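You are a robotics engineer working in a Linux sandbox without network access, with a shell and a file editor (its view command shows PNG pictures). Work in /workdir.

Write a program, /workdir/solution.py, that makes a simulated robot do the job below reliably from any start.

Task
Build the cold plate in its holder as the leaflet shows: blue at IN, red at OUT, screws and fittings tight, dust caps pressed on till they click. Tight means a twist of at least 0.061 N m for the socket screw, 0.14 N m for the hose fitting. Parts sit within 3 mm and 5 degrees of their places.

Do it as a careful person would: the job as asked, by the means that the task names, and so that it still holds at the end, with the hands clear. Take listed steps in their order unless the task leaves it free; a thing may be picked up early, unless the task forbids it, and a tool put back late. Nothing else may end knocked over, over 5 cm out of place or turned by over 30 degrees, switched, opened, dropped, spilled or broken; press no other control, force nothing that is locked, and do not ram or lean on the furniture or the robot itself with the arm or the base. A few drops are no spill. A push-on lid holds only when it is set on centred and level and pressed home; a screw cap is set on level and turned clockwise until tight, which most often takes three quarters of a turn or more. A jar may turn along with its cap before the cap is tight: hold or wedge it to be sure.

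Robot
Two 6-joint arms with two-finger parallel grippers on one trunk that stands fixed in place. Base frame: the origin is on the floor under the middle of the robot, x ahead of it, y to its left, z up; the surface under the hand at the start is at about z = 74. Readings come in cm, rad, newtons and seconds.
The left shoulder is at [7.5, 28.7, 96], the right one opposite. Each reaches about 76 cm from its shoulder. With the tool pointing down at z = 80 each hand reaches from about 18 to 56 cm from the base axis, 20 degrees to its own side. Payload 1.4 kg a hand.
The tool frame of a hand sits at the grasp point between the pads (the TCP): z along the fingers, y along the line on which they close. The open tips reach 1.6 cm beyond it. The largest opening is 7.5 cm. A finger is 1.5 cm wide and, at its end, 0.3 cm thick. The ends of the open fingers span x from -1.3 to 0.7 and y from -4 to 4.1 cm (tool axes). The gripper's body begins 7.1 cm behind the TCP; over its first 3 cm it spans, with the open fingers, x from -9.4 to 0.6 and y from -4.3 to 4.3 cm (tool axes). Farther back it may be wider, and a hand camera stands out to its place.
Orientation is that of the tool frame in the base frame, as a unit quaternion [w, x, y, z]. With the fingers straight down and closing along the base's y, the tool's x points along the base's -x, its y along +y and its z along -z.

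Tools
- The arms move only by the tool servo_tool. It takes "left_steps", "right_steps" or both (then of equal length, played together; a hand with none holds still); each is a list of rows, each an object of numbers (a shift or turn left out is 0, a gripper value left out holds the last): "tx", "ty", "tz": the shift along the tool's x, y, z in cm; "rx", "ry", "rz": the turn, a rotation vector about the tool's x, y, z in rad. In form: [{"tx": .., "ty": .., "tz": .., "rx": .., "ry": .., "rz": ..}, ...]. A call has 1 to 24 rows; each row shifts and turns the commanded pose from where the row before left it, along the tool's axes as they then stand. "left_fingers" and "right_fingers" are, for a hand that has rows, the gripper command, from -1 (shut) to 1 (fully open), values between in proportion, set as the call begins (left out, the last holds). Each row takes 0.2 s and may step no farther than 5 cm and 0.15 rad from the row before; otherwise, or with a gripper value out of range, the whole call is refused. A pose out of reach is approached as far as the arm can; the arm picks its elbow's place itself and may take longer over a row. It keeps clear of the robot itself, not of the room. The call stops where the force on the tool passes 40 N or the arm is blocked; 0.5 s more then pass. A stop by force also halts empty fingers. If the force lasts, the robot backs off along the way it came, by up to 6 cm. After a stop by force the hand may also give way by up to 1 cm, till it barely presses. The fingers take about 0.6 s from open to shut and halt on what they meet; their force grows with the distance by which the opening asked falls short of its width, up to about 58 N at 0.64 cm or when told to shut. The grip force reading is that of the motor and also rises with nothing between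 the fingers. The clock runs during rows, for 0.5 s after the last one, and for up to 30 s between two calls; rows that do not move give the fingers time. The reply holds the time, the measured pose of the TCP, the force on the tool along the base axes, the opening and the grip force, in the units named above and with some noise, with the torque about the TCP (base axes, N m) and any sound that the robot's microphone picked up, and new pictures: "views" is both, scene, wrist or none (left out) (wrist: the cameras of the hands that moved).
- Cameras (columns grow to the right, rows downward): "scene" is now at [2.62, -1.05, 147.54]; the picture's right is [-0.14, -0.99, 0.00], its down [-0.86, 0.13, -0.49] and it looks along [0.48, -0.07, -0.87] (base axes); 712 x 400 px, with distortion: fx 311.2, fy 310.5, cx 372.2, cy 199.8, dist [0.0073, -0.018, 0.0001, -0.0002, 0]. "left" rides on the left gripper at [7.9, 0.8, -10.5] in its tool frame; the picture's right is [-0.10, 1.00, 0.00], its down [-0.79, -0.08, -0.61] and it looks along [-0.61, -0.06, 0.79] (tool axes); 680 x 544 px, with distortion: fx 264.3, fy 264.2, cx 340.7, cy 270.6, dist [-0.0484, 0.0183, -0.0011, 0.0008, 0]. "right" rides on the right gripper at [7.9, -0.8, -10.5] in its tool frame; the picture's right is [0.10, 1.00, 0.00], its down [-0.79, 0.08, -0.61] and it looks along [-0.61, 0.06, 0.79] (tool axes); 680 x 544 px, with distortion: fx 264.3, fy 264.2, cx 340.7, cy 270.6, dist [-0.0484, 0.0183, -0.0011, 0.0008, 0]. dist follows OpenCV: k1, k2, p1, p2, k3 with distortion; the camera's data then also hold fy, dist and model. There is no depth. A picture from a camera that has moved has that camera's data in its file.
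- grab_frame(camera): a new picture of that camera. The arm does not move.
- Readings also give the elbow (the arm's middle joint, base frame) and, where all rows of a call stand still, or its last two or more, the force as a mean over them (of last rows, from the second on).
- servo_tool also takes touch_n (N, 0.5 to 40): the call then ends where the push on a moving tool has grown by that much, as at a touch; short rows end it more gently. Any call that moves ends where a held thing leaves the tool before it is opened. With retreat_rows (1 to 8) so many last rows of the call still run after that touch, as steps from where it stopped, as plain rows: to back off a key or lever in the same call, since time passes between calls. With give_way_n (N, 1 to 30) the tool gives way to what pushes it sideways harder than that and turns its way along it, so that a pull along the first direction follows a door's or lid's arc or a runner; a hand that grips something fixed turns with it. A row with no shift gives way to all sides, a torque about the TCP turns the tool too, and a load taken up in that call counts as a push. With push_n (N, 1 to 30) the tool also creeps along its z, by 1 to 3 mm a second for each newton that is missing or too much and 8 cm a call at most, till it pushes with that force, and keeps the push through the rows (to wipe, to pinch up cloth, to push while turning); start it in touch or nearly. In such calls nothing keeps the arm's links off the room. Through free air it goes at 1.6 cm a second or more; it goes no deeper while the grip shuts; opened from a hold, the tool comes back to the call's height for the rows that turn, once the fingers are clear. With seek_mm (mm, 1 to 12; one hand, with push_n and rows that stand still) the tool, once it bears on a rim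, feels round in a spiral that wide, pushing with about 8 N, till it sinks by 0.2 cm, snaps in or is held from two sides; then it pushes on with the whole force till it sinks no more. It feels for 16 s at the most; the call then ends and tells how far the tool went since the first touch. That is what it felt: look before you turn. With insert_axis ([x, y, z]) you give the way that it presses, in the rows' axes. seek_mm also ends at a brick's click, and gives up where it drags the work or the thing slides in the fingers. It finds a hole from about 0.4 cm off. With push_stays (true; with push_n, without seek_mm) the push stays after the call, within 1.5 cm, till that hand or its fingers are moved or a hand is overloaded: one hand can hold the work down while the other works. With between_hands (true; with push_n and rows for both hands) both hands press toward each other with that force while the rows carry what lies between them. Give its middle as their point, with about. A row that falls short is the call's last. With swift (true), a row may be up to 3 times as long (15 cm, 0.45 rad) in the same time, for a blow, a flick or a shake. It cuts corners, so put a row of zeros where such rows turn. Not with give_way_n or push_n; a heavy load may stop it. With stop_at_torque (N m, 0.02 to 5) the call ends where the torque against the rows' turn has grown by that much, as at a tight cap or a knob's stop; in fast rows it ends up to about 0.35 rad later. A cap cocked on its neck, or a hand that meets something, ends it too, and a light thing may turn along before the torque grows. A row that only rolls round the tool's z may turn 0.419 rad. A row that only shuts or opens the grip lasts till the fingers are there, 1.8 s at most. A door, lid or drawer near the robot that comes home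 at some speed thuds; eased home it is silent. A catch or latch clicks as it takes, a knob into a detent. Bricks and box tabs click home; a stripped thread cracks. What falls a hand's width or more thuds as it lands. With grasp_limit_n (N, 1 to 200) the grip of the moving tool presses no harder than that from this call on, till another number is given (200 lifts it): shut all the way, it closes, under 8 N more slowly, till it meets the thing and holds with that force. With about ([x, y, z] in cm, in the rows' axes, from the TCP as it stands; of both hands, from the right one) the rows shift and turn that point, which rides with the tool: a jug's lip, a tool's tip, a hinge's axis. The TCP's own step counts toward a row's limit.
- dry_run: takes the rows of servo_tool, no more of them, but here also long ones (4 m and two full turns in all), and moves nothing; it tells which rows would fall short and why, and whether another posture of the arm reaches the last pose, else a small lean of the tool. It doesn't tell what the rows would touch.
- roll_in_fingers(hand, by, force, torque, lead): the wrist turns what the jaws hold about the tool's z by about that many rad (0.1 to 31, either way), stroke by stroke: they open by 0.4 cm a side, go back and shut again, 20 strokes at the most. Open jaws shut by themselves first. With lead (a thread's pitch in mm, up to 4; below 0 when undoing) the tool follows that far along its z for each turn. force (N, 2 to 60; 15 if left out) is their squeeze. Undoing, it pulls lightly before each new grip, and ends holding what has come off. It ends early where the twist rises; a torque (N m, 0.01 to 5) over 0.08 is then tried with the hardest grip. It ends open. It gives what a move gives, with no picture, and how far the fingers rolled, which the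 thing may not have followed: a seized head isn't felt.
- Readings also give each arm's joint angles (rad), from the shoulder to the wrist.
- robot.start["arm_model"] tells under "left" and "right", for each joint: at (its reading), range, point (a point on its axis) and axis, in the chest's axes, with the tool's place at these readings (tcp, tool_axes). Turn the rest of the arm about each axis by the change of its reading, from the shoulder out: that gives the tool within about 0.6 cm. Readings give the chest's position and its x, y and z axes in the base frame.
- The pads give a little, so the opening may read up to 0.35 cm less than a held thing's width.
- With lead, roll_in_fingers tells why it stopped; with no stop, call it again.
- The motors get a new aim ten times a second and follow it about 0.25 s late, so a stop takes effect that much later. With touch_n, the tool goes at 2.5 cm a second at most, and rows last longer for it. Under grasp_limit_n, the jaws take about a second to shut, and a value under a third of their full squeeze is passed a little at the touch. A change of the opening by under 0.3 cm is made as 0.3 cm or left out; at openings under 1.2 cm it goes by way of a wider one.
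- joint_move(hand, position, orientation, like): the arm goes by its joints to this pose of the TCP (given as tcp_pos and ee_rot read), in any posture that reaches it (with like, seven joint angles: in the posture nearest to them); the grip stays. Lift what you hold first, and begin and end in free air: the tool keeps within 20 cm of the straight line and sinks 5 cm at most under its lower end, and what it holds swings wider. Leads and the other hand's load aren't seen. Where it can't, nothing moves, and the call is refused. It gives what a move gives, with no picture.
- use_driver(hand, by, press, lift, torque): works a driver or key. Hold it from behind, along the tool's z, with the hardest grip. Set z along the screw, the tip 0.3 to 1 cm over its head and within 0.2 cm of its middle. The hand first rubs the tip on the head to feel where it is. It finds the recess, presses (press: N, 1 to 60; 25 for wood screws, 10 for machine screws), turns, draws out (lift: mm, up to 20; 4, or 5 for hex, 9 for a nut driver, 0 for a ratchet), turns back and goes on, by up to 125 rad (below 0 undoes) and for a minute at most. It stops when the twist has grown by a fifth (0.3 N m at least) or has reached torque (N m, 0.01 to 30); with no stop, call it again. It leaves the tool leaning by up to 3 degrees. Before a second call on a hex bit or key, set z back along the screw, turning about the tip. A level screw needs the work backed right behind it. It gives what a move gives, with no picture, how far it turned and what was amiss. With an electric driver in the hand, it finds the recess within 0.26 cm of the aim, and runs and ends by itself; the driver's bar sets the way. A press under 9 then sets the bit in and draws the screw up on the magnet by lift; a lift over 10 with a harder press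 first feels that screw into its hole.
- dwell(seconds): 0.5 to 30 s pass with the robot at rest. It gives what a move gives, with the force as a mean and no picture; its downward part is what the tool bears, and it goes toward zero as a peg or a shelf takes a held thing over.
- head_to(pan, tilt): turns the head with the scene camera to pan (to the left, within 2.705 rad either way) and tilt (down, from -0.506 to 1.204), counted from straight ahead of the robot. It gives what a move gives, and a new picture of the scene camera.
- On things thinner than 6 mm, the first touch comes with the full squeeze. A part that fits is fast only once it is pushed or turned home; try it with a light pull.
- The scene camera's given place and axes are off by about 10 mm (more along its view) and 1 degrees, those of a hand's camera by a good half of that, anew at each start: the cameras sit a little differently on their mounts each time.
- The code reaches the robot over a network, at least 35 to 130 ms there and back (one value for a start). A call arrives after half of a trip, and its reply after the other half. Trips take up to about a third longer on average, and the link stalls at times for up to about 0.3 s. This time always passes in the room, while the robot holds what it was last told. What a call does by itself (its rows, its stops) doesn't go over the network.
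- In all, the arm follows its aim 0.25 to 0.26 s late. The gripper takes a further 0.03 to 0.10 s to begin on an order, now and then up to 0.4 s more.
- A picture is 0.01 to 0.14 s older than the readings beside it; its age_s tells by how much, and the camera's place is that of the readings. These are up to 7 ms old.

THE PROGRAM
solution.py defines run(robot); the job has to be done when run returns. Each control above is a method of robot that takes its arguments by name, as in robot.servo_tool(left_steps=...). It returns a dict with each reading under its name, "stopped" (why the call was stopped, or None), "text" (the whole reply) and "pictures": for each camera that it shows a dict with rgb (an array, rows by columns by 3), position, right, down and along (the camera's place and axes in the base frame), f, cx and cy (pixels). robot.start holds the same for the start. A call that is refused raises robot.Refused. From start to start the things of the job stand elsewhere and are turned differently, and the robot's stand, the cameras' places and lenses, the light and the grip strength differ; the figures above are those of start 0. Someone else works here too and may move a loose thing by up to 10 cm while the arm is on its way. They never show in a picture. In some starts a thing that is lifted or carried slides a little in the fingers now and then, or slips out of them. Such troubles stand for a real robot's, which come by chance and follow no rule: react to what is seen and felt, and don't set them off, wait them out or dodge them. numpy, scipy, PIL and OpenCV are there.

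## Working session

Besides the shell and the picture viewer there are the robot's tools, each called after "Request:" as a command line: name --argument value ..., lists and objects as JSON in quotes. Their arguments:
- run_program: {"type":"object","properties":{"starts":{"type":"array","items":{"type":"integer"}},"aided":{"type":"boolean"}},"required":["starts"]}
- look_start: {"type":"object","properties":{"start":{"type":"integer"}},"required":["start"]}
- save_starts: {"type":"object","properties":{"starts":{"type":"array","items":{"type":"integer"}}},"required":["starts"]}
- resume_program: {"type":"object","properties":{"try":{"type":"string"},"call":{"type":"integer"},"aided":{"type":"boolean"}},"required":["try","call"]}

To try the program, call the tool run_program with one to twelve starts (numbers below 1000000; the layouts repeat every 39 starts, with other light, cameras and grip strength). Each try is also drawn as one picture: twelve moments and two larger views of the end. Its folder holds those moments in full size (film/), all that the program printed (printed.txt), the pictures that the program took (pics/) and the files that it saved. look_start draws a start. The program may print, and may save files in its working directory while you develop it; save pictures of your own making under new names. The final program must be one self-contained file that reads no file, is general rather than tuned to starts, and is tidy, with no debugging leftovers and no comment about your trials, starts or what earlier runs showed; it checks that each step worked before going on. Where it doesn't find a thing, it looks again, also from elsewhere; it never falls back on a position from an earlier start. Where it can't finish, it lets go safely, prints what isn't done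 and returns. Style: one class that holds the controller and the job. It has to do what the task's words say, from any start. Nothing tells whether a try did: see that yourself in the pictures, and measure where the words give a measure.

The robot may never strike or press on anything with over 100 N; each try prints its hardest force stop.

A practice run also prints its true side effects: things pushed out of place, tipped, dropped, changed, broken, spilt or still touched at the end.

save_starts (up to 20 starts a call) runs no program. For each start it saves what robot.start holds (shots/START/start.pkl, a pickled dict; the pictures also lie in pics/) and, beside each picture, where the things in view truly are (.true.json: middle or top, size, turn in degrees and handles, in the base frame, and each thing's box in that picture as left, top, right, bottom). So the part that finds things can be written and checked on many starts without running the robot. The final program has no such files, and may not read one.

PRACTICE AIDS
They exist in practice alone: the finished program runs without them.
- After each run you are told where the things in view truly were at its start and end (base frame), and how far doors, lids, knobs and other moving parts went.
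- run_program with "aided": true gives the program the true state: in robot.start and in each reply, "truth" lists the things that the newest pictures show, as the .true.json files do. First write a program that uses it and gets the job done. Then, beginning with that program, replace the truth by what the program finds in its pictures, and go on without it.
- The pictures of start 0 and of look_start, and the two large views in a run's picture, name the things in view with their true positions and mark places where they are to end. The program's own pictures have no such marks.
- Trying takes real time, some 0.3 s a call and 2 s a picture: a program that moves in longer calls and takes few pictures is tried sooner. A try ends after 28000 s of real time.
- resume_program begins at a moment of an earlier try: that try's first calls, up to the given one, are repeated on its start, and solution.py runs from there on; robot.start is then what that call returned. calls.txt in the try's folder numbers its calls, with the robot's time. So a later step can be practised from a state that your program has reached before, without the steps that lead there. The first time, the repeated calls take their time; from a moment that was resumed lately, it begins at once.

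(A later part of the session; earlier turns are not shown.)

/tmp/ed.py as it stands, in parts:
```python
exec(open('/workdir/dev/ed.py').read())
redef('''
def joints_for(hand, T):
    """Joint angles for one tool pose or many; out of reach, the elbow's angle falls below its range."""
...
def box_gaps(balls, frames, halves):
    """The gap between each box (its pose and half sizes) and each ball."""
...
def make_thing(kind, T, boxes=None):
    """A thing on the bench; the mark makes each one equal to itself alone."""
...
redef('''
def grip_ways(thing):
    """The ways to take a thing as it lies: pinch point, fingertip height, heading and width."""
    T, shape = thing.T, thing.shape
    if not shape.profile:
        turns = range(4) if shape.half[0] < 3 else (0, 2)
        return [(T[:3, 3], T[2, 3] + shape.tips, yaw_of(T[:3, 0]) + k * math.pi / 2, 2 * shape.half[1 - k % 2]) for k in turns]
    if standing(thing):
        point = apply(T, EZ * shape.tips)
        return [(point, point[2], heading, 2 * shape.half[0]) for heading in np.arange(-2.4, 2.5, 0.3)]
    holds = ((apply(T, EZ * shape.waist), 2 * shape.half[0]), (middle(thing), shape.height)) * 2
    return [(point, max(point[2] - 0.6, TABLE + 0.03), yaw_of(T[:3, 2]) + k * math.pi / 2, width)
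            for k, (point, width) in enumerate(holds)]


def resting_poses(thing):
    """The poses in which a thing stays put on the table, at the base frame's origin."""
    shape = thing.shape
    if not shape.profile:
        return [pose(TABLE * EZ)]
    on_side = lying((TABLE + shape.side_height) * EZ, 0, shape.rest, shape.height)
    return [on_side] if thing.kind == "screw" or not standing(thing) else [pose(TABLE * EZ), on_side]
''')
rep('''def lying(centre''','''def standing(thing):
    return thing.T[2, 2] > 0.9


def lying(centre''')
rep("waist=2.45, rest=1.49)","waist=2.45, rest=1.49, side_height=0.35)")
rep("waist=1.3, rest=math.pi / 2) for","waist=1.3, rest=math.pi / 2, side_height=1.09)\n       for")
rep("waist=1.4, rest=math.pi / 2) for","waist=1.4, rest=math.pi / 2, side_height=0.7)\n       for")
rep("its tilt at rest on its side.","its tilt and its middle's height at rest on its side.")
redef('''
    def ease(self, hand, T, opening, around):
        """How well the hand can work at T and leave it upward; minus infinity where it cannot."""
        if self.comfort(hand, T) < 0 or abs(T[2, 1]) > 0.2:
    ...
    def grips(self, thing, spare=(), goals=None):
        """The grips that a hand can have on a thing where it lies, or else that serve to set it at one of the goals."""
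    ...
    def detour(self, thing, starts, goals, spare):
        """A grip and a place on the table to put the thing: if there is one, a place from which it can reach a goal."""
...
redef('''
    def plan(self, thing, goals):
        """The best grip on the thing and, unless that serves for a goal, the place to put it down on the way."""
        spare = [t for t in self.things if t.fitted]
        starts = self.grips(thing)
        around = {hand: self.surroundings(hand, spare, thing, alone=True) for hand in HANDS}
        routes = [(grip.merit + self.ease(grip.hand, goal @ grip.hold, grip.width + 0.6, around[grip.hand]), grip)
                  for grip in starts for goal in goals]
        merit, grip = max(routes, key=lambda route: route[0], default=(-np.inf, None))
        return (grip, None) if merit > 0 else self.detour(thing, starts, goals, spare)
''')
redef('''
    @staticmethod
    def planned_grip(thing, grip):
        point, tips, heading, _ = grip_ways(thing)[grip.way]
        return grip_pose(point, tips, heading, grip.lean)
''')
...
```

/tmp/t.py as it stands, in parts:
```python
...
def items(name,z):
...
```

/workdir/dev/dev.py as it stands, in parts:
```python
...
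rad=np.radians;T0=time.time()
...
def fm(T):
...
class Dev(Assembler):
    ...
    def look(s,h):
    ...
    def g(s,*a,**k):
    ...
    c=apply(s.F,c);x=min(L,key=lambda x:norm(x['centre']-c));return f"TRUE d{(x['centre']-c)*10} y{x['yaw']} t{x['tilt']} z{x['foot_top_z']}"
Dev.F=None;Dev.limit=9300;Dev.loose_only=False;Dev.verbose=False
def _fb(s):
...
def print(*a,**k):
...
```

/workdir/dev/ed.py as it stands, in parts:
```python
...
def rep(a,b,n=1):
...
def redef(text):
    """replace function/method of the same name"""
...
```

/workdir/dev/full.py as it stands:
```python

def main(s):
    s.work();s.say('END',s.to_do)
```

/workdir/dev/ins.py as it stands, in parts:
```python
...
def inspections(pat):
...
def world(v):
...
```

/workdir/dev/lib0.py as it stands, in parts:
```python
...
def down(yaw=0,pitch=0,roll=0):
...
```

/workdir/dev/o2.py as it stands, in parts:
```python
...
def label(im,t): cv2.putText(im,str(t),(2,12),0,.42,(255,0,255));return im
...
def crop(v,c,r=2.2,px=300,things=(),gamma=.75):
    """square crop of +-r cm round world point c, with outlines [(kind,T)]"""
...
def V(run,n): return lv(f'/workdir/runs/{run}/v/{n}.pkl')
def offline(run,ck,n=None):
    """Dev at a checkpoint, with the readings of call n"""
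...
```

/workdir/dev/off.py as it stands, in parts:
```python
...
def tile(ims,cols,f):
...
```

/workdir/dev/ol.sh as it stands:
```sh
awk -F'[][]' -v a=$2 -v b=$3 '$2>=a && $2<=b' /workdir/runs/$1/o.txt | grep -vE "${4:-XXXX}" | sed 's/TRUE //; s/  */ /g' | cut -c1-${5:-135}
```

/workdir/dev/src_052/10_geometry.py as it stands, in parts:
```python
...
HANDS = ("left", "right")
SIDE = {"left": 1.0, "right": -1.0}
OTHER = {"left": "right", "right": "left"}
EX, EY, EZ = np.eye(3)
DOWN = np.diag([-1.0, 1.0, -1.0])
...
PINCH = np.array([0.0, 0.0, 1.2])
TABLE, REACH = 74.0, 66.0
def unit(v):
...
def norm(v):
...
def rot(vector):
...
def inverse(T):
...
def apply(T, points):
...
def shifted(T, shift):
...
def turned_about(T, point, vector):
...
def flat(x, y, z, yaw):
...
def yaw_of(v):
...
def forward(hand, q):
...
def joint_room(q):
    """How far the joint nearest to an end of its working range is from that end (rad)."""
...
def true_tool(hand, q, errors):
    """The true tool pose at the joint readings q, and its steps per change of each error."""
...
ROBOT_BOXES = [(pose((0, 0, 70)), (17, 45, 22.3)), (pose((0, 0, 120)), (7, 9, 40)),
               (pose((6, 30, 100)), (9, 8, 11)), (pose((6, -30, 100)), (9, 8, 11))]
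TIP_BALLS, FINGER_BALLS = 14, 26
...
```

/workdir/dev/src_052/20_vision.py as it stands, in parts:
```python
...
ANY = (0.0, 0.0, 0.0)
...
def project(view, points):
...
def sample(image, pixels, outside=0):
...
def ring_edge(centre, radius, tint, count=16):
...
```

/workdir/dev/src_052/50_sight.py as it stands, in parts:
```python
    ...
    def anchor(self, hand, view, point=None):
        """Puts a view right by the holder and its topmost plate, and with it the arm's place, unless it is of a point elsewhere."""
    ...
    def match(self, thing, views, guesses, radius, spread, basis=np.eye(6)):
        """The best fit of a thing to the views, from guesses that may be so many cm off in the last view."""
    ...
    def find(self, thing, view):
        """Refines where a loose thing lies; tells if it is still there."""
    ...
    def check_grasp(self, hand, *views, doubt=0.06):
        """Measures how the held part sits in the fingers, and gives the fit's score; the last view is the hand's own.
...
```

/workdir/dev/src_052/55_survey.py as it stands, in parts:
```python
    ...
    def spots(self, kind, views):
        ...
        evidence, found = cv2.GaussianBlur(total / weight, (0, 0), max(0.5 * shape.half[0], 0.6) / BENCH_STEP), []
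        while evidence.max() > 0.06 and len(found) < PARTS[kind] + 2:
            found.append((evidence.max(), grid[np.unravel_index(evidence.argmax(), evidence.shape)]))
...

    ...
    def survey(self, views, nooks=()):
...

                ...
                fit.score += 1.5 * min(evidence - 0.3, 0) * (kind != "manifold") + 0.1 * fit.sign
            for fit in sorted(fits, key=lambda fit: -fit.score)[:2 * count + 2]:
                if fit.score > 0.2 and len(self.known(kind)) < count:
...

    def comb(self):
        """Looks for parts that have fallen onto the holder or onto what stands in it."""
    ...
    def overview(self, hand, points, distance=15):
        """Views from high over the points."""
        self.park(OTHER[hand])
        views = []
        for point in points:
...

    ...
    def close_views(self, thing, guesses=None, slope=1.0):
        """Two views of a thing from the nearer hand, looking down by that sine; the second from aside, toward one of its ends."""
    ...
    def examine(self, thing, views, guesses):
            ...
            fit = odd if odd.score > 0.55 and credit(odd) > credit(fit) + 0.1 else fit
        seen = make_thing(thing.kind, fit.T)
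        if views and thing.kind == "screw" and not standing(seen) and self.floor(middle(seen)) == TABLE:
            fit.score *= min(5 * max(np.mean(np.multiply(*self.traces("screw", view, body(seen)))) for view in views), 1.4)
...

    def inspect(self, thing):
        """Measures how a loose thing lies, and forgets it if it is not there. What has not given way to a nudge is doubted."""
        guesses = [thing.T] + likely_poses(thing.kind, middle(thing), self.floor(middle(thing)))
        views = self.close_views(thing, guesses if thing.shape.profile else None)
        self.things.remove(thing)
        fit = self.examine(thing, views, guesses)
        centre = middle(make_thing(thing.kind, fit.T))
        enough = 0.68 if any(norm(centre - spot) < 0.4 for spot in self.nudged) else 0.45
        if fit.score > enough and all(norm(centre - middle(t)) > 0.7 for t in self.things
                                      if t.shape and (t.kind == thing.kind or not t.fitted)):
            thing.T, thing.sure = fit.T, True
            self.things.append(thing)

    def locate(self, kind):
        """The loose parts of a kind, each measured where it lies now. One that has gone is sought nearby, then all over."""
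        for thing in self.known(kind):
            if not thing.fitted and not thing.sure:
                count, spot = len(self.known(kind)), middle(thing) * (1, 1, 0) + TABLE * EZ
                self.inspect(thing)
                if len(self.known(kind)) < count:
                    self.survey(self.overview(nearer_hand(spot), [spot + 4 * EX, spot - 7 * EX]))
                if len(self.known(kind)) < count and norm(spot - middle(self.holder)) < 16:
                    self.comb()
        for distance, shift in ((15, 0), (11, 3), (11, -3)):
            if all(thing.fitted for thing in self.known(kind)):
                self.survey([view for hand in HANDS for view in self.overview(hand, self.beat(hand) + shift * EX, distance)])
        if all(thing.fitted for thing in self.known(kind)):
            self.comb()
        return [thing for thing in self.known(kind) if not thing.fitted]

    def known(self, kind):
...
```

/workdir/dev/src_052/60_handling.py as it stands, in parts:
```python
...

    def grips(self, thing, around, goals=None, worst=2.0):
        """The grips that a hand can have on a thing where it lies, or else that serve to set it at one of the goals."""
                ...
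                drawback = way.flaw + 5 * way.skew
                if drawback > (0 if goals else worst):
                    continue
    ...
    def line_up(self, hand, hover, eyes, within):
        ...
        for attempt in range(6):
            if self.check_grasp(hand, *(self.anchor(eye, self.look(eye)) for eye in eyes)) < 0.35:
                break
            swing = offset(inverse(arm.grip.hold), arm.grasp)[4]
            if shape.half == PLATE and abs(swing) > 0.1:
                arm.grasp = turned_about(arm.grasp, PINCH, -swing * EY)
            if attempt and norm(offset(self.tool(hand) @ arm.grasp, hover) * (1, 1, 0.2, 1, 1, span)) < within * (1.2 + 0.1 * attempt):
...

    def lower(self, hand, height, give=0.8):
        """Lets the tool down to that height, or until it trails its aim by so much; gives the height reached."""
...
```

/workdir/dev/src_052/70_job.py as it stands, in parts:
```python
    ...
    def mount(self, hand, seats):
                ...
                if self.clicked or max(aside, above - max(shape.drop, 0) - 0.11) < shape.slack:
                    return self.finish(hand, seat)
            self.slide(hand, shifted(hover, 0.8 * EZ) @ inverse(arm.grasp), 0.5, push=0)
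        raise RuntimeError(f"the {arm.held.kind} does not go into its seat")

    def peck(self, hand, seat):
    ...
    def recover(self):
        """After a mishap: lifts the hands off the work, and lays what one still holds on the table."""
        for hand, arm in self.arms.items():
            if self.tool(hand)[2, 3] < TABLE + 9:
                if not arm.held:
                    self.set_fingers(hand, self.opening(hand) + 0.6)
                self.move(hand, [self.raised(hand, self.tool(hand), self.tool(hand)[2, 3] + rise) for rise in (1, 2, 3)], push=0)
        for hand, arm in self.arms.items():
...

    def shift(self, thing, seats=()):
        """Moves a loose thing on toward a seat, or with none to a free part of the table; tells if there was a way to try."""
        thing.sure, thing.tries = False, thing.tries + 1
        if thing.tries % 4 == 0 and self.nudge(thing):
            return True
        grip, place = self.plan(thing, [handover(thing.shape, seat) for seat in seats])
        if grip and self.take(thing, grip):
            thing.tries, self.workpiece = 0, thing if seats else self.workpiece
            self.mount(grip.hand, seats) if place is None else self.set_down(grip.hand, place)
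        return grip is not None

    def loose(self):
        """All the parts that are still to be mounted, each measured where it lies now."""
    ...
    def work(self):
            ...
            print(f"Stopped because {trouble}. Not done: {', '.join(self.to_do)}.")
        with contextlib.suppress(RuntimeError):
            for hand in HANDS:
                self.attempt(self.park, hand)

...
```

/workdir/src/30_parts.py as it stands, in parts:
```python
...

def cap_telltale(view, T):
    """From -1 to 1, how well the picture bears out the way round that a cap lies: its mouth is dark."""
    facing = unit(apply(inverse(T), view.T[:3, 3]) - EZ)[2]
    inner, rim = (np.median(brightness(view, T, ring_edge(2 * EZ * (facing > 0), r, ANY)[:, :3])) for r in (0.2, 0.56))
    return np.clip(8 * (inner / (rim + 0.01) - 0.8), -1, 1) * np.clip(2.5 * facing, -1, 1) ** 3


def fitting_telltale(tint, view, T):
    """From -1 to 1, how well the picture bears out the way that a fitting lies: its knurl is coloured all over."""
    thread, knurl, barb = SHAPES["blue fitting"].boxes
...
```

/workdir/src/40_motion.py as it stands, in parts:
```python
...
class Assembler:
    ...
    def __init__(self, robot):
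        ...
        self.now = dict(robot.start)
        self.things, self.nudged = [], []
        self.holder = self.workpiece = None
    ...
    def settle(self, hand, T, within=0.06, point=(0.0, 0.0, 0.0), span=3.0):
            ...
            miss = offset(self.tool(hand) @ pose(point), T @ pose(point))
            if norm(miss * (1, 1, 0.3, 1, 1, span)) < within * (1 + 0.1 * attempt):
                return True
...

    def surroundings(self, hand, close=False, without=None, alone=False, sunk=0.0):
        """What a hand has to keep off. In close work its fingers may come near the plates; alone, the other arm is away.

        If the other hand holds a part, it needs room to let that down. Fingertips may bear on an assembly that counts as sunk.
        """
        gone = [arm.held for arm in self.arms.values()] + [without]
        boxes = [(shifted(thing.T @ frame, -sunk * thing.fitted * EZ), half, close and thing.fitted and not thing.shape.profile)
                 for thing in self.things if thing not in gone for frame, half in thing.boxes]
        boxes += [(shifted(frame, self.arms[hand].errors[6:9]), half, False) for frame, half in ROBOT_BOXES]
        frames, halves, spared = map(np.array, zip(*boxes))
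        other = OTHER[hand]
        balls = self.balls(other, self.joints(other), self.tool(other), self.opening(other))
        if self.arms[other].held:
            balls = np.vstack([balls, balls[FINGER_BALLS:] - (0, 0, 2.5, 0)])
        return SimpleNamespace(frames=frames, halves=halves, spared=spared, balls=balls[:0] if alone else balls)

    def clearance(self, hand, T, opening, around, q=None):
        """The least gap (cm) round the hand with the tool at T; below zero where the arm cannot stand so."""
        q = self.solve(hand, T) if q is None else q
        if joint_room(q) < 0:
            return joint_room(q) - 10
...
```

```bash
cd /workdir && bash dev/ol.sh 052_start213 471 509 'XXX' 150; bash dev/ol.sh 052_start213 760 945 'settle|find|lower|grasp' 150 | head -50
```

```text
[471] take True w0.64
[475] witness True (44.81,-25.03,90.59|y-130.3 t140.8@52)
[477] grasp 0.62 2 4.4 0.0 2.7 0.0 18.5 -0.0 (41.08,-6.73,78.62|y29.0 t17.9@-149) d[-0.74 0.95 4.94] y-21.0 t6 z[79.0, 81.7]
[482] settle True 4 calls -0.5 0.0 0.6 0.2 0.2 -0.1
[484] grasp 0.65 2 1.6 -0.0 4.5 0.1 -0.6 0.0 (40.93,-6.81,77.43|y29.1 t0.8@8) d[-2.08 -0.46 7.19] y-22.0 t14 z[78.0, 80.9]
[490] settle True 6 calls -0.2 0.3 1.3 0.2 -0.1 0.1
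[492] grasp 0.55 2 -1.2 0.1 2.1 -0.1 -0.4 -0.0 (40.73,-7.10,77.65|y29.2 t0.3@48) d[-2.88 -0.51 9.99] y-22.0 t13 z[78.5, 81.4]
[494] lower 0.01 2 calls
[496] grasp 0.71 2 -0.5 -0.0 -0.1 0.0 -0.8 0.0 (40.69,-7.17,76.77|y29.2 t1.2@45) d[-2.67 -1.01 9.83] y-22.0 t13 z[77.6, 80.5]
[496] misfit 0.06 1.27 -0.3 -0.7 12.7 -0.8 0.8 0.0 d[-2.67 -1.01 9.83] y-22.0 t13 z[77.6, 80.5]
[505] SEATED screw False [0.16, 0.16, 0.12, 0.2] d[ 77.23 40.52 -25.5 ] y-139.0 t85 z[73.7, 74.9]
[509] inspect screw True 0.76 s0.0 (40.77,-8.28,77.00|y168.1 t179.4@61) d[ 76.59 52.21 -13.53] y-139.0 t85 z[73.7, 74.9]
[509] plan screw (40.77,-8.28,77.00|y168.1 t179.4@61) NONE
[509] plan screw (21.40,-17.45,74.23|y-56.7 t85.5@-57) NONE
[509] plan screw (40.60,-38.48,74.41|y50.5 t85.4@51) right way0 lean7 m6.88 f0.0 VIA (26.44,-9.53,74.22|y75.1 t85.4@75)
[509] PRINT Mishap: the right arm has no free way to [ 42.1 -36.7 79.3]
[760] inspect screw True 0.95 s0.1 (36.42,35.55,74.59|y70.2 t85.3@71) d[ 0.48 -3.42 -4.06] y-38.0 t85 z[73.7, 74.9]
[760] plan screw (36.42,35.55,74.59|y70.2 t85.3@71) left way0 lean-21 m6.72 f0.0 
[772] take True w0.7
[776] witness True (32.86,-15.80,85.79|y147.9 t165.6@-33)
[790] misfit 0.11 1.02 -0.8 -0.8 10.2 -0.4 0.3 0.1 d[-0.05 -1.01 2.34] y76.0 t1 z[76.7, 79.4]
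[798] misfit 0.03 -0.04 -0.1 0.2 -0.4 -0.2 -0.2 -0.0 d[0.37 0.03 0.95] y70.0 t0 z[75.5, 78.2]
[798] SEATED screw True [0.71, 0.29, 0.3, 0.71] d[0.23 0.29 0.5 ] y70.0 t0 z[75.5, 78.2]
[798] CHECKPOINT screw
[798] plan screw (21.30,-17.42,73.91|y-57.8 t86.4@-58) NONE
[798] nudge False screw (21.30,-17.42,73.91|y-57.8 t86.4@-58)
[798] PRINT Mishap: the screw is not to be reached
[804] inspect screw True 0.77 s0.3 (22.83,-20.23,74.29|y119.7 t85.7@120) d[ 0.83 5.61 -0.88] y-166.0 t85 z[73.7, 74.9]
[804] nudge False screw (22.83,-20.23,74.29|y119.7 t85.7@120)
[804] plan screw (22.83,-20.23,74.29|y119.7 t85.7@120) left way128 lean42 m0.27 f1.5 VIA (44.63,20.57,74.22|y-104.8 t85.4@-105)
[809] RESET left 1 [-11 -10 54 -23 -7 -17] [-16 -7 11 -9 -5 -10] -0.1 0.5 0.6 0.1 0.0 -0.0
[821] take False w3.9
[829] inspect screw True 0.86 s0.2 (20.44,-17.34,74.07|y-73.0 t85.7@-73) d[ 0.19 -1.53 1.28] y12.0 t85 z[73.6, 75.0]
[829] plan screw (20.44,-17.34,74.07|y-73.0 t85.7@-73) left way134 lean50 m0.03 f1.5 VIA (38.61,38.10,74.22|y60.0 t85.4@60)
[842] take False w3.9
[849] inspect screw True 0.75 s0.2 (18.15,-18.13,74.16|y-48.3 t85.0@-48) d[ 2.05 -0.3 0.2 ] y-161.0 t85 z[73.7, 74.9]
[849] plan screw (18.15,-18.13,74.16|y-48.3 t85.0@-48) NONE
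[849] nudge False screw (18.15,-18.13,74.16|y-48.3 t85.0@-48)
[849] PRINT Mishap: the screw is not to be reached
[855] inspect screw True 0.93 s-0.1 (18.27,-18.12,74.12|y-50.7 t84.6@-51) d[ 1.25 -0.04 0.55] y-161.0 t85 z[73.7, 74.9]
[855] plan screw (18.27,-18.12,74.12|y-50.7 t84.6@-51) NONE
[855] nudge False screw (18.27,-18.12,74.12|y-50.7 t84.6@-51)
[855] PRINT Mishap: the screw is not to be reached
[859] inspect screw True 0.83 s0.2 (18.19,-18.10,74.17|y-55.1 t86.1@-54) d[2.67 0.18 0.34] y-161.0 t85 z[73.7, 74.9]
[859] nudge False screw (18.19,-18.10,74.17|y-55.1 t86.1@-54)
[859] plan screw (18.19,-18.10,74.17|y-55.1 t86.1@-54) NONE
[859] nudge False screw (18.19,-18.10,74.17|y-55.1 t86.1@-54)
[859] PRINT Mishap: the screw is not to be reached
[865] inspect screw True 0.86 s0.3 (18.16,-18.08,74.15|y-54.5 t86.2@-53) d[ 2.81 -0.08 0.63] y-161.0 t85 z[73.7, 74.9]
[865] plan screw (18.16,-18.08,74.15|y-54.5 t86.2@-53) NONE
[865] nudge False screw (18.16,-18.08,74.15|y-54.5 t86.2@-53)
[865] PRINT Mishap: the screw is not to be reached
[871] inspect screw True 0.84 s0.3 (18.15,-18.10,74.16|y-54.1 t86.1@-53) d[2.84 0.09 0.49] y-161.0 t85 z[73.7, 74.9]
[871] plan screw (18.15,-18.10,74.16|y-54.1 t86.1@-53) NONE
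[871] nudge False screw (18.15,-18.10,74.16|y-54.1 t86.1@-53)
[871] PRINT Mishap: the screw is not to be reached
[877] inspect screw True 0.81 s0.2 (18.28,-18.05,74.15|y-51.2 t85.0@-51) d[ 1.26 -0.7 0.35] y-161.0 t85 z[73.7, 74.9]
[877] plan screw (18.28,-18.05,74.15|y-51.2 t85.0@-51) NONE
[877] nudge False screw (18.28,-18.05,74.15|y-51.2 t85.0@-51)
[877] PRINT Mishap: the screw is not to be reached
[883] inspect screw True 0.81 s0.3 (18.21,-18.01,74.07|y-49.8 t84.7@-50) d[ 1.71 -1.29 1.01] y-161.0 t85 z[73.7, 74.9]
[883] nudge False screw (18.21,-18.01,74.07|y-49.8 t84.7@-50)
[883] plan screw (18.21,-18.01,74.07|y-49.8 t84.7@-50) NONE
[883] nudge False screw (18.21,-18.01,74.07|y-49.8 t84.7@-50)
[883] PRINT Mishap: the screw is not to be reached
[889] inspect screw True 0.78 s0.2 (18.11,-18.04,74.01|y-51.7 t85.1@-52) d[ 3.11 -0.7 1.75] y-161.0 t85 z[73.7, 74.9]
```

```bash
cd /workdir && cat > /tmp/e2.py <<'EOF'
exec(open('/workdir/dev/ed.py').read())
redef('''
def cap_telltale(view, T):
    """From -1 to 1, how well the picture bears out the way round that a cap lies: its mouth is darker than its rim."""
    facing, steps = unit(apply(inverse(T), view.T[:3, 3]) - EZ)[2], np.arange(-0.15, 0.16, 0.05)
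    centres = np.array(list(itertools.product(steps, steps, [2 * (facing > 0)])))[:, None]
    inner, rim = (sample(view.image, project(view, apply(T, centres + ring_edge(0, r, ANY)[:, :3]))) for r in (0.36, 0.6))
    ratios = np.where(np.ptp(rim, axis=2) > 0.35 * rim.max(2), inner.sum(2) / (rim.sum(2) + 0.01), 1)
    return np.clip(10 * (np.median(ratios, 1).min() - 0.67), -1, 1) * np.clip(2.5 * facing, -1, 1) ** 3
''')
redef('''
def grip_ways(thing):
    """The ways to take a thing as it lies; the jaws square a skew one up.

    Those with a flaw will only do for laying it elsewhere, and the rare ones are for a thing that lies awkwardly.
    """
    T, shape, skews, rolls = thing.T, thing.shape, (0, 0.18, -0.18, 0.36, -0.36), (0,)
    level = T if shape.profile else flat(*T[:3, 3], yaw_of(T[:3, 0]))
    cant = T @ inverse(level) if T[2, 2] < 0.997 else np.eye(4)
    if not shape.profile:
        holds = [(T[:3, 3] + shift * level[:3, k], T[2, 3] + shape.tips, yaw_of(level[:3, k]), 0, 2 * half, 2 * abs(shift))
                 for k, half in enumerate(shape.half[::-1]) if half < 3 for shift in (0, 1.1, -1.1)]
    elif standing(thing):
        point, skews = apply(T, EZ * shape.waists[0]), (0,)
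        holds = [(point, point[2] + shape.tips - shape.waists[0], heading, 0, girth(shape, shape.waists[0]), 0)
                 for heading in np.arange(-1.5, 1.6, 0.3)]
    else:
        along, skews, rolls = yaw_of(T[:3, 2]), skews + (0.6, -0.6), (0, 0.19, -0.19)
        floor = T[2, 3] + min(z * T[2, 2] - r * norm(T[2, :2]) for row in shape.profile for z, r in (row[:2], row[2:4]))
        holds = [(apply(T, EZ * z), along, 0, girth(shape, z), 0.2 * k) for k, z in enumerate(shape.waists)]
        holds += [(middle(thing), along + math.pi / 2, aside, shape.height, 0.6 + 3 * abs(aside)) for aside in (0, 0.5, -0.5)]
        holds = [(point, max(point[2] - depth, floor), heading, aside, width, flaw + 2 * (0.55 - depth))
                 for depth in (0.55, 0.2) for point, heading, aside, width, flaw in holds]
    ways = []
    for roll, (point, tips, heading, aside, width, flaw), back, skew in itertools.product(rolls, holds, (0, math.pi), skews):
        if not roll or width < shape.height:
            rolled = turned_about(np.eye(4), point, roll * rot(heading * EZ)[:, 0])
            flaw += abs(roll) + abs(skew) * bool(shape.profile)
            ways.append(SimpleNamespace(
                pose=functools.partial(grip_pose, point, tips, heading + back + skew, aside=aside, frame=cant @ rolled),
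                hold=functools.partial(grip_pose, point, tips, heading + back, aside=aside, frame=inverse(level) @ rolled),
                width=width, flaw=flaw, skew=abs(skew), rare=bool(roll) or flaw + 5 * abs(skew) > 2))
    return ways
''')
rep("def grips(self, thing, around, goals=None, worst=2.0):","def grips(self, thing, around, goals=None, rare=False):")
rep("if drawback > (0 if goals else worst):","if goals and drawback or way.rare and not rare:")
redef('''
    def plan(self, thing, goals):
        """The best grip on the thing and, unless that serves for a goal, the place to put it down on the way."""
        around = {hand: self.surroundings(hand, False, thing, True, sunk=0.1 if thing.shape.profile else 0.6) for hand in HANDS}
        at_goal = {hand: self.surroundings(hand, True, thing, True) for hand in HANDS}
        for rare in (False, True):
            starts = self.grips(thing, around, rare=rare)
            routes = [(grip.merit + self.handiness(grip, goal, at_goal[grip.hand]), grip)
                      for grip in starts if grip.merit > 0 and not grip.flaw for goal in goals]
            merit, grip = max(routes, key=lambda route: route[0], default=(-np.inf, None))
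            grip, place = (grip, None) if merit > 0 else self.detour(thing, starts, goals, around, at_goal)
            if grip and (place is None or grip.merit > 2.5):
                break
        return grip, place
''')
EOF
python /tmp/e2.py; cat > dev/corr.py <<'EOF'
__name__='x';exec(open('/workdir/dev/pl.py').read())
s=offline('052_start213',798)
t=[t for t in s.things if t.kind=='screw' and not t.fitted][0];print(fm(t.T),s.arms['right'].errors[6:9],s.arms['left'].errors[6:9],fm(s.holder.T))
for a in s.arms.values():a.tried=[]
for x in eval(sys.argv[1]):
    row=[]
    for yaw in range(0,180,20):
        t.T=lying((x,-18,74.33),rad(yaw),1.49,2.7)
        around={h:s.surroundings(h,False,t,True,sunk=.1) for h in HANDS}
        G=s.grips(t,around,rare=True);W=grip_ways(t)
        f=lambda G:(lambda g:f'{g.merit:.1f}{g.hand[0]}' if g else '--')(max(G,key=lambda g:g.merit,default=None))
        row.append(f([g for g in G if g.way<168])+'/'+f([g for g in G if g.way>=168]))
    print(x,' '.join(row),flush=True)
EOF
time python dev/corr.py "[20.5,22,23]"
```

```text
(21.30,-17.42,73.91|y-57.8 t86.4@-58) [ 1.65  0.18 -0.21] [ 1.13  0.16 -0.11] (38.78,-2.23,74.00|y-0.5 t0.0@0)
20.5 2.6l/1.0l 4.7l/2.5l 4.9l/3.2l 4.2r/3.9l 2.1r/3.3l 1.4l/1.5r 0.6l/1.6r --/-1.1r --/--
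22 2.4l/0.9l 4.5l/2.6l 5.1l/2.8l 4.8l/3.3l 3.1l/3.5r 0.6l/3.9l 1.4l/2.5r --/-0.1l --/-1.6l
23 1.6l/0.3l 3.9l/2.3l 3.9l/1.8l --/-0.2r --/-- --/1.6l --/0.9l --/-0.6l --/-2.2l
real	8m38.038s
user	8m36.748s
sys	0m0.054s
```

```bash
cd /workdir && cat > /tmp/t2.py <<'EOF'
__name__='x';exec(open('/workdir/dev/o2.py').read())
for run,ck in [('052_start213',798),('052_start216',191),('052_start225',402),('052_start222',None),('052_start211',None),('052_start203',None)]:
    ck=ck or min(int(f.split('_')[-1][:-4]) for f in glob.glob(f'/workdir/runs/{run}/ck_*'))
    s=offline(run,ck)
    for h in HANDS:
        s.arms[h].drift=np.eye(4);e=s.arms[h].errors;out=[]
        for hd,ln,y in((1.57,.2,-18),(0,-.4,-18),(-1.57,.2,18),(0,-.4,18)):
            T=grip_pose((23,y*-SIDE[h]*np.sign(y)*-1,74),74.1,hd*-SIDE[h]*np.sign(-y),ln);q=s.solve(h,T)
            if joint_room(q)<-.2: continue
            out.append((apply(T,(-2,0,-9))-apply(forward(h,q),(-2,0,-9)))[0].round(1))
        print(run,h,e[6:9],out)
EOF
python /tmp/t2.py
```

```text
052_start213 left [ 1.13  0.16 -0.11] [np.float64(0.6), np.float64(0.8), np.float64(0.6), np.float64(0.8)]
052_start213 right [ 1.65  0.18 -0.21] [np.float64(0.7), np.float64(0.8), np.float64(0.7), np.float64(0.8)]
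052_start216 left [ 1.4   3.02 -0.19] [np.float64(0.6), np.float64(0.6), np.float64(0.6), np.float64(0.6)]
052_start216 right [ 0.78  2.98 -0.12] [np.float64(0.1), np.float64(0.1), np.float64(0.1), np.float64(0.1)]
052_start225 left [ 1.97  2.23 -0.03] [np.float64(1.9), np.float64(1.8), np.float64(1.9), np.float64(1.8)]
052_start225 right [ 0.97  2.32 -0.01] [np.float64(1.1), np.float64(1.2), np.float64(1.1), np.float64(1.2)]
052_start222 left [ 0.59  0.32 -0.19] [np.float64(0.2), np.float64(0.3), np.float64(0.2), np.float64(0.3)]
052_start222 right [0.72 0.25 0.07] [np.float64(0.5), np.float64(0.5), np.float64(0.5), np.float64(0.5)]
052_start211 left [ 1.46  1.03 -0.09] [np.float64(1.4), np.float64(1.3), np.float64(1.4), np.float64(1.3)]
052_start211 right [-0.09  1.61  0.01] [np.float64(0.5), np.float64(0.4), np.float64(0.5), np.float64(0.4)]
052_start203 left [ 1.31 -1.43  0.02] [np.float64(0.7), np.float64(0.8), np.float64(0.7), np.float64(0.8)]
052_start203 right [ 1.95 -1.62 -0.2 ] [np.float64(1.1), np.float64(1.3), np.float64(1.1), np.float64(1.3)]
```

```bash
cd /workdir && cat > /tmp/e3.py <<'EOF'
exec(open('/workdir/dev/ed.py').read())
redef('''
    def surroundings(self, hand, close=False, without=None, alone=False, sunk=0.0):
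        """What a hand has to keep off. In close work its fingers may come near the plates; alone, the other arm is away.

        If the other hand holds a part, it needs room to let that down. Fingertips may bear on an assembly that
        counts as sunk. The robot keeps clear of itself by its own readings.
        """
        gone = [arm.held for arm in self.arms.values()] + [without]
        boxes = [(shifted(thing.T @ frame, -sunk * thing.fitted * EZ), half, close and thing.fitted and not thing.shape.profile)
                 for thing in self.things if thing not in gone for frame, half in thing.boxes]
        q = joints_for(hand, pose((24, 18 * SIDE[hand], 76), DOWN))
        misread = apply(true_tool(hand, q, self.arms[hand].errors)[0], -9 * EZ) - apply(forward(hand, q), -9 * EZ)
        boxes += [(shifted(frame, misread), half, False) for frame, half in ROBOT_BOXES]
        frames, halves, spared = map(np.array, zip(*boxes))
        other = OTHER[hand]
        balls = self.balls(other, self.joints(other), self.tool(other), self.opening(other))
        if self.arms[other].held:
            balls = np.vstack([balls, balls[FINGER_BALLS:] - (0, 0, 2.5, 0)])
        return SimpleNamespace(frames=frames, halves=halves, spared=spared, balls=balls[:0] if alone else balls)
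''')
rep("self.things, self.nudged = [], []","self.things, self.doubts = [], []")
rep("while evidence.max() > 0.06 and len(found) < PARTS[kind] + 2:",
    "while evidence.max() > 0.06 and len(found) < PARTS[kind] + 2 + min(len(self.doubts), 4):")
rep("for fit in sorted(fits, key=lambda fit: -fit.score)[:2 * count + 2]:",
    "for fit in sorted(fits, key=lambda fit: self.doubt(make_thing(kind, fit.T)) - fit.score)[:2 * count + 2]:")
redef('''
    def inspect(self, thing):
        """Measures how a loose thing lies, and forgets it if it is not there."""
        guesses = [thing.T] + likely_poses(thing.kind, middle(thing), self.floor(middle(thing)))
        views = self.close_views(thing, guesses if thing.shape.profile else None)
        self.things.remove(thing)
        fit = self.examine(thing, views, guesses)
        seen = make_thing(thing.kind, fit.T)
        rivals = [t for t in self.things if t.shape and (t.kind == thing.kind or not t.fitted)]
        if fit.score > max(self.doubt(seen), 0.45) and all(norm(middle(seen) - middle(t)) > 0.7 for t in rivals):
            thing.T, thing.sure = fit.T, True
            self.things.append(thing)
        else:
            self.distrust(thing, 0.25)

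    def distrust(self, thing, score):
        """Notes that such a part has been sought or tried in vain there, and is to be believed only above that score."""
        self.doubts.append(SimpleNamespace(kind=thing.kind, spot=middle(thing), score=score))

    def doubt(self, thing):
        return max((doubt.score for doubt in self.doubts if doubt.kind == thing.kind
                    and norm(doubt.spot - middle(thing)) < 0.5 + 0.5 * thing.shape.half[0]), default=0)
''')
rep('''        if all(thing.fitted for thing in self.known(kind)):
            self.comb()
        return [thing''','''        if all(thing.fitted for thing in self.known(kind)):
            self.comb()
            self.doubts = [doubt for doubt in self.doubts if doubt.kind != kind or doubt.score < 0.45]
        return [thing''')
redef('''
    def pushes(self, thing, stroke):
        """The ways in which a hand's shut fingertips can push a thing toward more room, each with its merit."""
        centre, points = middle(thing), body(thing)
        for hand, course in itertools.product(HANDS, np.arange(0, 6.2, 0.52)):
            around, way = self.surroundings(hand, without=thing, alone=True), rot(course * EZ)[:, 0]
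            room = box_gaps(np.c_[centre + np.outer((1, 2, 3), way), np.zeros(3)], around.frames, around.halves).min(0)
            start = centre + (np.min((points - centre) @ way) - 1.2) * way
            headings = self.bearing(hand, centre) + np.arange(-1.6, 1.7, 0.4) if room.min() > 0.2 else ()
            for heading, lean, roll in itertools.product(headings, (-0.45, -0.2, 0.1, 0.4, 0.7), (0, 0.19, -0.19)):
                rolled = turned_about(np.eye(4), start, roll * rot(heading * EZ)[:, 0])
                T, ease = grip_pose(start, points[:, 2].min() + 0.2, heading, lean, frame=rolled), np.inf
                for gone in np.linspace(0, stroke, 5):
                    ease = min(ease, self.ease(hand, shifted(T, gone * way), 0.4, around)) if ease > 0 else ease
                if ease > 0:
                    yield ease + 2 * min(room[-1], 4) - self.staleness(hand, T), hand, T, way

    def nudge(self, thing):
        """Pushes a thing a little way; tells if there was a way to. What does not give way may be no part at all."""
        centre, stroke = middle(thing), 3.2 + 0.8 * thing.shape.half[0]
        _, hand, T, way = max(self.pushes(thing, stroke), key=lambda push: push[0], default=[None] * 4)
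        self.distrust(thing, 0.68 if hand else 0.85)
        if hand:
            self.arms[hand].tried.append(T)
            self.park(OTHER[hand])
            self.travel(hand, shifted(T, 3.5 * EZ), 0.4)
            self.find(thing, self.look(hand))
            T = shifted(T, middle(thing) - centre)
            self.settle(hand, shifted(T, 0.3 * EZ), 0.25, PINCH, 0)
            self.lower(hand, T[2, 3] - 0.1, 0.4)
            self.slide(hand, shifted(self.tool(hand), stroke * way), 0.3)
            self.slide(hand, shifted(T, (stroke - 0.6) * way + 3.5 * EZ), 1.0)
        return hand is not None
'''.replace("    def pushes","    def nudge(self):\n        pass\n\n    def pushes",1))
rep("    def nudge(self):\n        pass\n\n","")
redef('''
    def shift(self, thing, seats=()):
        """Moves a loose thing on toward a seat, or with none to a free part of the table; tells if there was a way to try."""
        thing.sure, thing.tries = False, thing.tries + 1
        grip, place = self.plan(thing, [handover(thing.shape, seat) for seat in seats])
        if (thing.tries % 4 == 0 or grip and grip.merit < 1 and thing.tries % 2) and self.nudge(thing):
            return True
        if grip and self.take(thing, grip):
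            thing.tries, self.workpiece = 0, thing if seats else self.workpiece
            self.mount(grip.hand, seats) if place is None else self.set_down(grip.hand, place)
        return grip is not None
''')
# caught threads
rep('''            if self.check_grasp(hand, *(self.anchor(eye, self.look(eye)) for eye in eyes)) < 0.35:
                break
''','''            if self.check_grasp(hand, *(self.anchor(eye, self.look(eye)) for eye in eyes)) < 0.35:
                break
            if self.caught(hand):
                return
''')
rep('''    def lower(self, hand, height, give=0.8):''','''    def caught(self, hand):
        """Tells if the hand holds a fitting so deep in a port that its thread may have taken; it must not be pulled then."""
        arm = self.arms[hand]
        if not arm.held or "fitting" not in arm.held.kind or len(self.plates()) < 3:
            return False
        x, y, z = apply(inverse(self.plates()[-1].T) @ self.tool(hand), arm.grasp[:3, 3])
        return math.hypot(abs(x) - PORTS["red"], y) < 0.3 and z < MANIFOLD_HEIGHT + 0.08

    def lower(self, hand, height, give=0.8):''')
rep('''                    return self.finish(hand, seat)
            self.slide(hand, shifted(hover, 0.8''','''                    return self.finish(hand, seat)
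            if self.caught(hand):
                return self.finish(hand, seat)
            self.slide(hand, shifted(hover, 0.8''')
rep('''        for hand, arm in self.arms.items():
            if self.tool(hand)[2, 3] < TABLE + 9:
                if not arm.held:''','''        for hand, arm in self.arms.items():
            if self.caught(hand):
                self.let_go(hand)
            if self.tool(hand)[2, 3] < TABLE + 9:
                if not arm.held:''')
rep('''                self.park(OTHER[hand])
                around = {hand: self.surroundings(hand)}''','''                with contextlib.suppress(RuntimeError):
                    self.park(OTHER[hand])
                around = {hand: self.surroundings(hand)}''')
rep('''        seen = make_thing(thing.kind, fit.T)
        if views and thing.kind == "screw"''','''        if thing.shape.telltale and fit.count:
            flipped = turned_about(fit.T, apply(fit.T, EZ * thing.shape.height / 2), math.pi * fit.T[:3, 0])
            fit = max(fit, self.match(thing, views, [flipped], 0.2, spread), key=credit)
        seen = make_thing(thing.kind, fit.T)
        if views and thing.kind == "screw"''')
EOF
python /tmp/e3.py; grep -n "nudged\b" src/*.py dev/dev.py | grep self; cat dev/ins.py | head -40
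```

```text
src/40_motion.py:127:        path = [self.solve(hand, nudged(start, step * k / count)) for k in range(1, count + 1)]
src/50_sight.py:91:            guesses = [nudged(self.holder.T, np.r_[np.zeros(5), turn]) for turn in (0, 0.05, -0.05, 0.1, -0.1)]
# all recorded inspections: (run, kind, ok, score, T, view files, things, true distance)
exec(open('/workdir/dev/o2.py').read())
import re
def parse(l):
    x,y,z,yw,t,a=map(float,re.search(r'\(([-\d.]+),([-\d.]+),([-\d.]+)\|y([-\d.]+) t([-\d.]+)@([-\d.]+)\)',l).groups())
    if t>20: return pose((x,y,z),rot(EZ*rad(a))@rot(EY*rad(t)))
    return pose((x,y,z),rot(rad(t)*np.cross(EZ,rot(EZ*rad(a))[:,0]))@rot(EZ*rad(yw)))
def inspections(pat):
    for d in sorted(glob.glob(f'/workdir/runs/{pat}')):
        prev=0
        for l in open(d+'/o.txt'):
            if not l.startswith('['):continue
            n=int(l[1:l.index(']')]);m=re.search(r'inspect (.*) (True|False) (\S+) s(\S+)',l)
            if m:
                vs=[k for k in range(max(prev+1,n-4),n+1) if os.path.exists(f'{d}/v/{k}.pkl')][-2:]
                td=re.search(r'TRUE d\[(.*?)\]',l);dv=np.array(td.group(1).split(),float)/10 if td else np.full(3,99.);td=norm(dv);tt=re.search(r' t(\d+) z',l)
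                if vs: yield SimpleNamespace(run=os.path.basename(d),n=n,kind=m.group(1),ok=m.group(2)=='True',score=float(m.group(3)),T=parse(l),vs=vs,td=td,dv=dv,tilt=tt and int(tt[1]))
            prev=n
def world(v):
    global CUR
    CUR=s=Dev(SimpleNamespace(start=START));s.say=lambda *a:None
    s.things=[make_thing(k,T,FIXTURES if k=='fixtures' else None) for k,T in v.things];s.holder=s.things[0];s.holder.fitted=True;return s
START=pickle.load(open('/workdir/shots/0/start.pkl','rb'))
```

```bash
cd /workdir && cat > /tmp/e4.py <<'EOF'
exec(open('/workdir/dev/ed.py').read())
rep('''            if norm(miss * (1, 1, 0.3, 1, 1, span)) < within * (1 + 0.1 * attempt):''','''            if norm(miss * (1, 1, 0.3, 1, 1, span)) < within * (1 + 0.1 * attempt) or self.caught(hand):''')
EOF
python /tmp/e4.py; cat > dev/reg.py <<'EOF'
__name__='x';exec(open('/workdir/dev/ins.py').read())
L=[I for p in sys.argv[2].split(',') for I in inspections(p) if re.search(sys.argv[1],I.kind) and I.ok and I.td<.8 and I.tilt is not None]
L=L[::int(sys.argv[3])];print(len(L),flush=True);bad=0;sg=[]
for I in L:
    vs=[V(I.run,n) for n in I.vs];s=world(vs[-1]);t=make_thing(I.kind,I.T)
    s.things=[x for x in s.things if not(x.kind==I.kind and norm(middle(x)-middle(t))<2)]
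    for x in s.things:x.fitted=x.kind=='holder'
    f=Assembler.examine(s,t,vs,[I.T]);ang=np.degrees(np.arccos(np.clip(f.T[:3,2]@I.T[:3,2],-1,1)));sg.append(f.sign)
    if ang>20 or f.sign<.05: bad+=1;print(I.run,I.n,I.kind,f'old {I.score} new {f.score:.2f} sign {f.sign:.2f} ang {ang:.0f} tilt {I.tilt}',flush=True)
print('done',bad,np.percentile(sg,[5,25,50,75]))
EOF
(timeout 560 python dev/reg.py cap '052_*,048_*' 1 > /tmp/r1.txt 2>&1 &) ; timeout 560 python dev/reg.py 'screw|fitting' '052_*' 2 > /tmp/r2.txt 2>&1; sleep 5; cat /tmp/r1.txt /tmp/r2.txt
```

```text
94
052_start203 1277 red cap old 0.6 new 0.57 sign 0.49 ang 180 tilt 90
052_start203 1366 red cap old 0.85 new 0.71 sign 0.50 ang 179 tilt 90
052_start222 104 red cap old 0.81 new 0.81 sign 0.54 ang 177 tilt 90
052_start222 1200 red cap old 0.74 new 0.72 sign 0.50 ang 179 tilt 90
048_start114 1566 blue cap old 0.87 new 0.86 sign -0.05 ang 0 tilt 90
048_start119 91 blue cap old 0.59 new 0.59 sign 0.00 ang 178 tilt 90
048_start127 1289 blue cap old 0.88 new 0.87 sign -0.00 ang 1 tilt 90
048_start84 89 blue cap old 0.91 new 0.92 sign 0.44 ang 180 tilt 90
048_start84 1505 blue cap old 0.92 new 0.92 sign -0.04 ang 0 tilt 90
done 9 [0.26 0.5  0.52 1.  ]
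69
052_start203 975 blue fitting old 0.56 new 0.55 sign -0.26 ang 1 tilt 90
052_start213 855 screw old 0.93 new 0.92 sign -0.07 ang 0 tilt 85
052_start213 900 screw old 0.83 new 0.85 sign 0.05 ang 2 tilt 85
done 3 [0.14 0.28 0.41 0.48]
```

```bash
cd /workdir && cat > /tmp/t3.py <<'EOF'
__name__='x';exec(open('/workdir/dev/ins.py').read())
ims=[]
for run,n in [('048_start114',1566),('048_start119',91),('048_start127',1289),('048_start84',1505)]:
    I=[I for I in inspections(run) if I.n==n and 'cap' in I.kind][0]
    for k in I.vs:
        v=V(run,k);fa=unit(apply(inverse(I.T),v.T[:3,3])-EZ)[2]
        ims.append(label(crop(v,apply(I.T,EZ),2.0,190,[]),f'{run[9:]} f{fa:.2f} s{cap_telltale(v,I.T):.2f}'))
tile(ims,4,'/tmp/a.png')
EOF
python /tmp/t3.py
```

```text
(no output)
```

View /tmp/a.png

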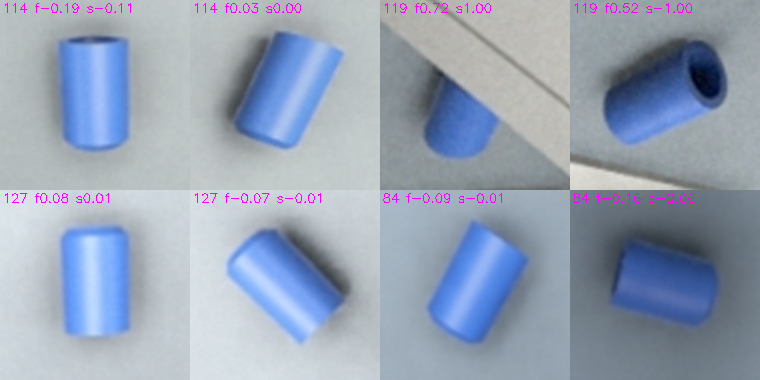

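```bash
cd /workdir && cat > /tmp/e5.py <<'EOF'
exec(open('/workdir/dev/ed.py').read())
rep('''    ratios = np.where(np.ptp(rim, axis=2) > 0.35 * rim.max(2), inner.sum(2) / (rim.sum(2) + 0.01), 1)
    return np.clip(10 * (np.median(ratios, 1).min() - 0.67), -1, 1) * np.clip(2.5 * facing, -1, 1) ** 3
''','''    shown = np.ptp(rim, axis=2) > 0.35 * rim.max(2)
    shade = np.median(np.where(shown, inner.sum(2) / (rim.sum(2) + 0.01), 1), 1).min()
    return np.clip(10 * (shade - 0.67), -1, 1) * np.clip(2.5 * facing, -1, 1) ** 3 * shown.mean(1).max()
''')
rep("Dev.limit=9300","Dev.limit=7200")
EOF
python /tmp/e5.py; python /tmp/t3.py; (timeout 280 python dev/reg.py cap '052_*,048_*' 1 > /tmp/r1.txt 2>&1 &); cat > /tmp/t4.py <<'EOF'
__name__='x';exec(open('/workdir/dev/pl.py').read())
s=offline('052_start213',798)
t=[t for t in s.things if t.kind=='screw' and not t.fitted][0]
for a in s.arms.values():a.tried=[]
for x,yaw in((21.3,122),(22.8,160)):
    t.T=lying((x,-18,74.33),rad(yaw),1.49,2.7);t0=time.time()
    P=sorted(s.pushes(t,3.54),key=lambda p:-p[0]);print(len(P),[(round(p[0],1),p[1],fm(p[2]),p[3]) for p in P[:2]],time.time()-t0)
    g,p=Assembler.plan(s,t,[s.holder.T@flat(2,4.8,2.5,a) for a in np.arange(0,6.28,.262)]);print(g and (g.merit,g.hand,g.way,g.lean),p is not None and fm(p),time.time()-t0)
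EOF
timeout 280 python /tmp/t4.py; sleep 20; cat /tmp/r1.txt
```

```text
45 [(np.float64(11.0), 'right', '(21.53,-15.18,75.84|y-119.0 t154.2@-119)', array([-0.03, -1.  ,  0.  ])), (np.float64(10.8), 'right', '(21.42,-20.21,75.84|y-119.0 t154.2@-119)', array([0.01, 1.  , 0.  ]))] 2.686246156692505
(np.float64(4.723088178352407), 'left', 42, np.float64(0.8300000000000014)) (47.45,17.94,74.22|y-119.8 t85.4@-120) 6.6506667137146
39 [(np.float64(8.1), 'right', '(22.88,-15.88,75.83|y-98.6 t168.5@-99)', array([-0.03, -1.  ,  0.  ])), (np.float64(8.0), 'right', '(22.80,-19.74,75.83|y-98.6 t168.5@-99)', array([0.01, 1.  , 0.  ]))] 1.8221006393432617
(np.float64(0.040264955370045374), 'left', 5, np.float64(0.6800000000000013)) (38.61,30.60,74.22|y60.0 t85.4@60) 28.052862882614136
94
052_start203 1277 red cap old 0.6 new 0.57 sign 0.49 ang 180 tilt 90
052_start203 1366 red cap old 0.85 new 0.71 sign 0.47 ang 179 tilt 90
052_start222 104 red cap old 0.81 new 0.81 sign 0.44 ang 177 tilt 90
052_start222 1200 red cap old 0.74 new 0.72 sign 0.50 ang 179 tilt 90
048_start114 1566 blue cap old 0.87 new 0.86 sign -0.05 ang 0 tilt 90
048_start119 91 blue cap old 0.59 new 0.59 sign 0.41 ang 178 tilt 90
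048_start127 1289 blue cap old 0.88 new 0.87 sign -0.00 ang 1 tilt 90
048_start84 89 blue cap old 0.91 new 0.92 sign 0.44 ang 180 tilt 90
048_start84 1505 blue cap old 0.92 new 0.92 sign -0.04 ang 0 tilt 90
done 9 [0.34 0.5  0.51 0.91]
```

```bash
cd /workdir && sed -i 's/grip and grip.merit < 1 and thing.tries % 2/grip and grip.merit < 1.5 and thing.tries % 2/' src/70_job.py && python dev/build.py dev/dev.py dev/full.py && rm -rf dev/src_053 && cp -r src dev/src_053 && rm -rf runs/045_* && df -h /workdir | tail -1
```

```text
UNDEFINED CUR in misfit
UNDEFINED CUR in print
built 2249 lines
/dev/vda        252G  6.7G   75G   9% /
```

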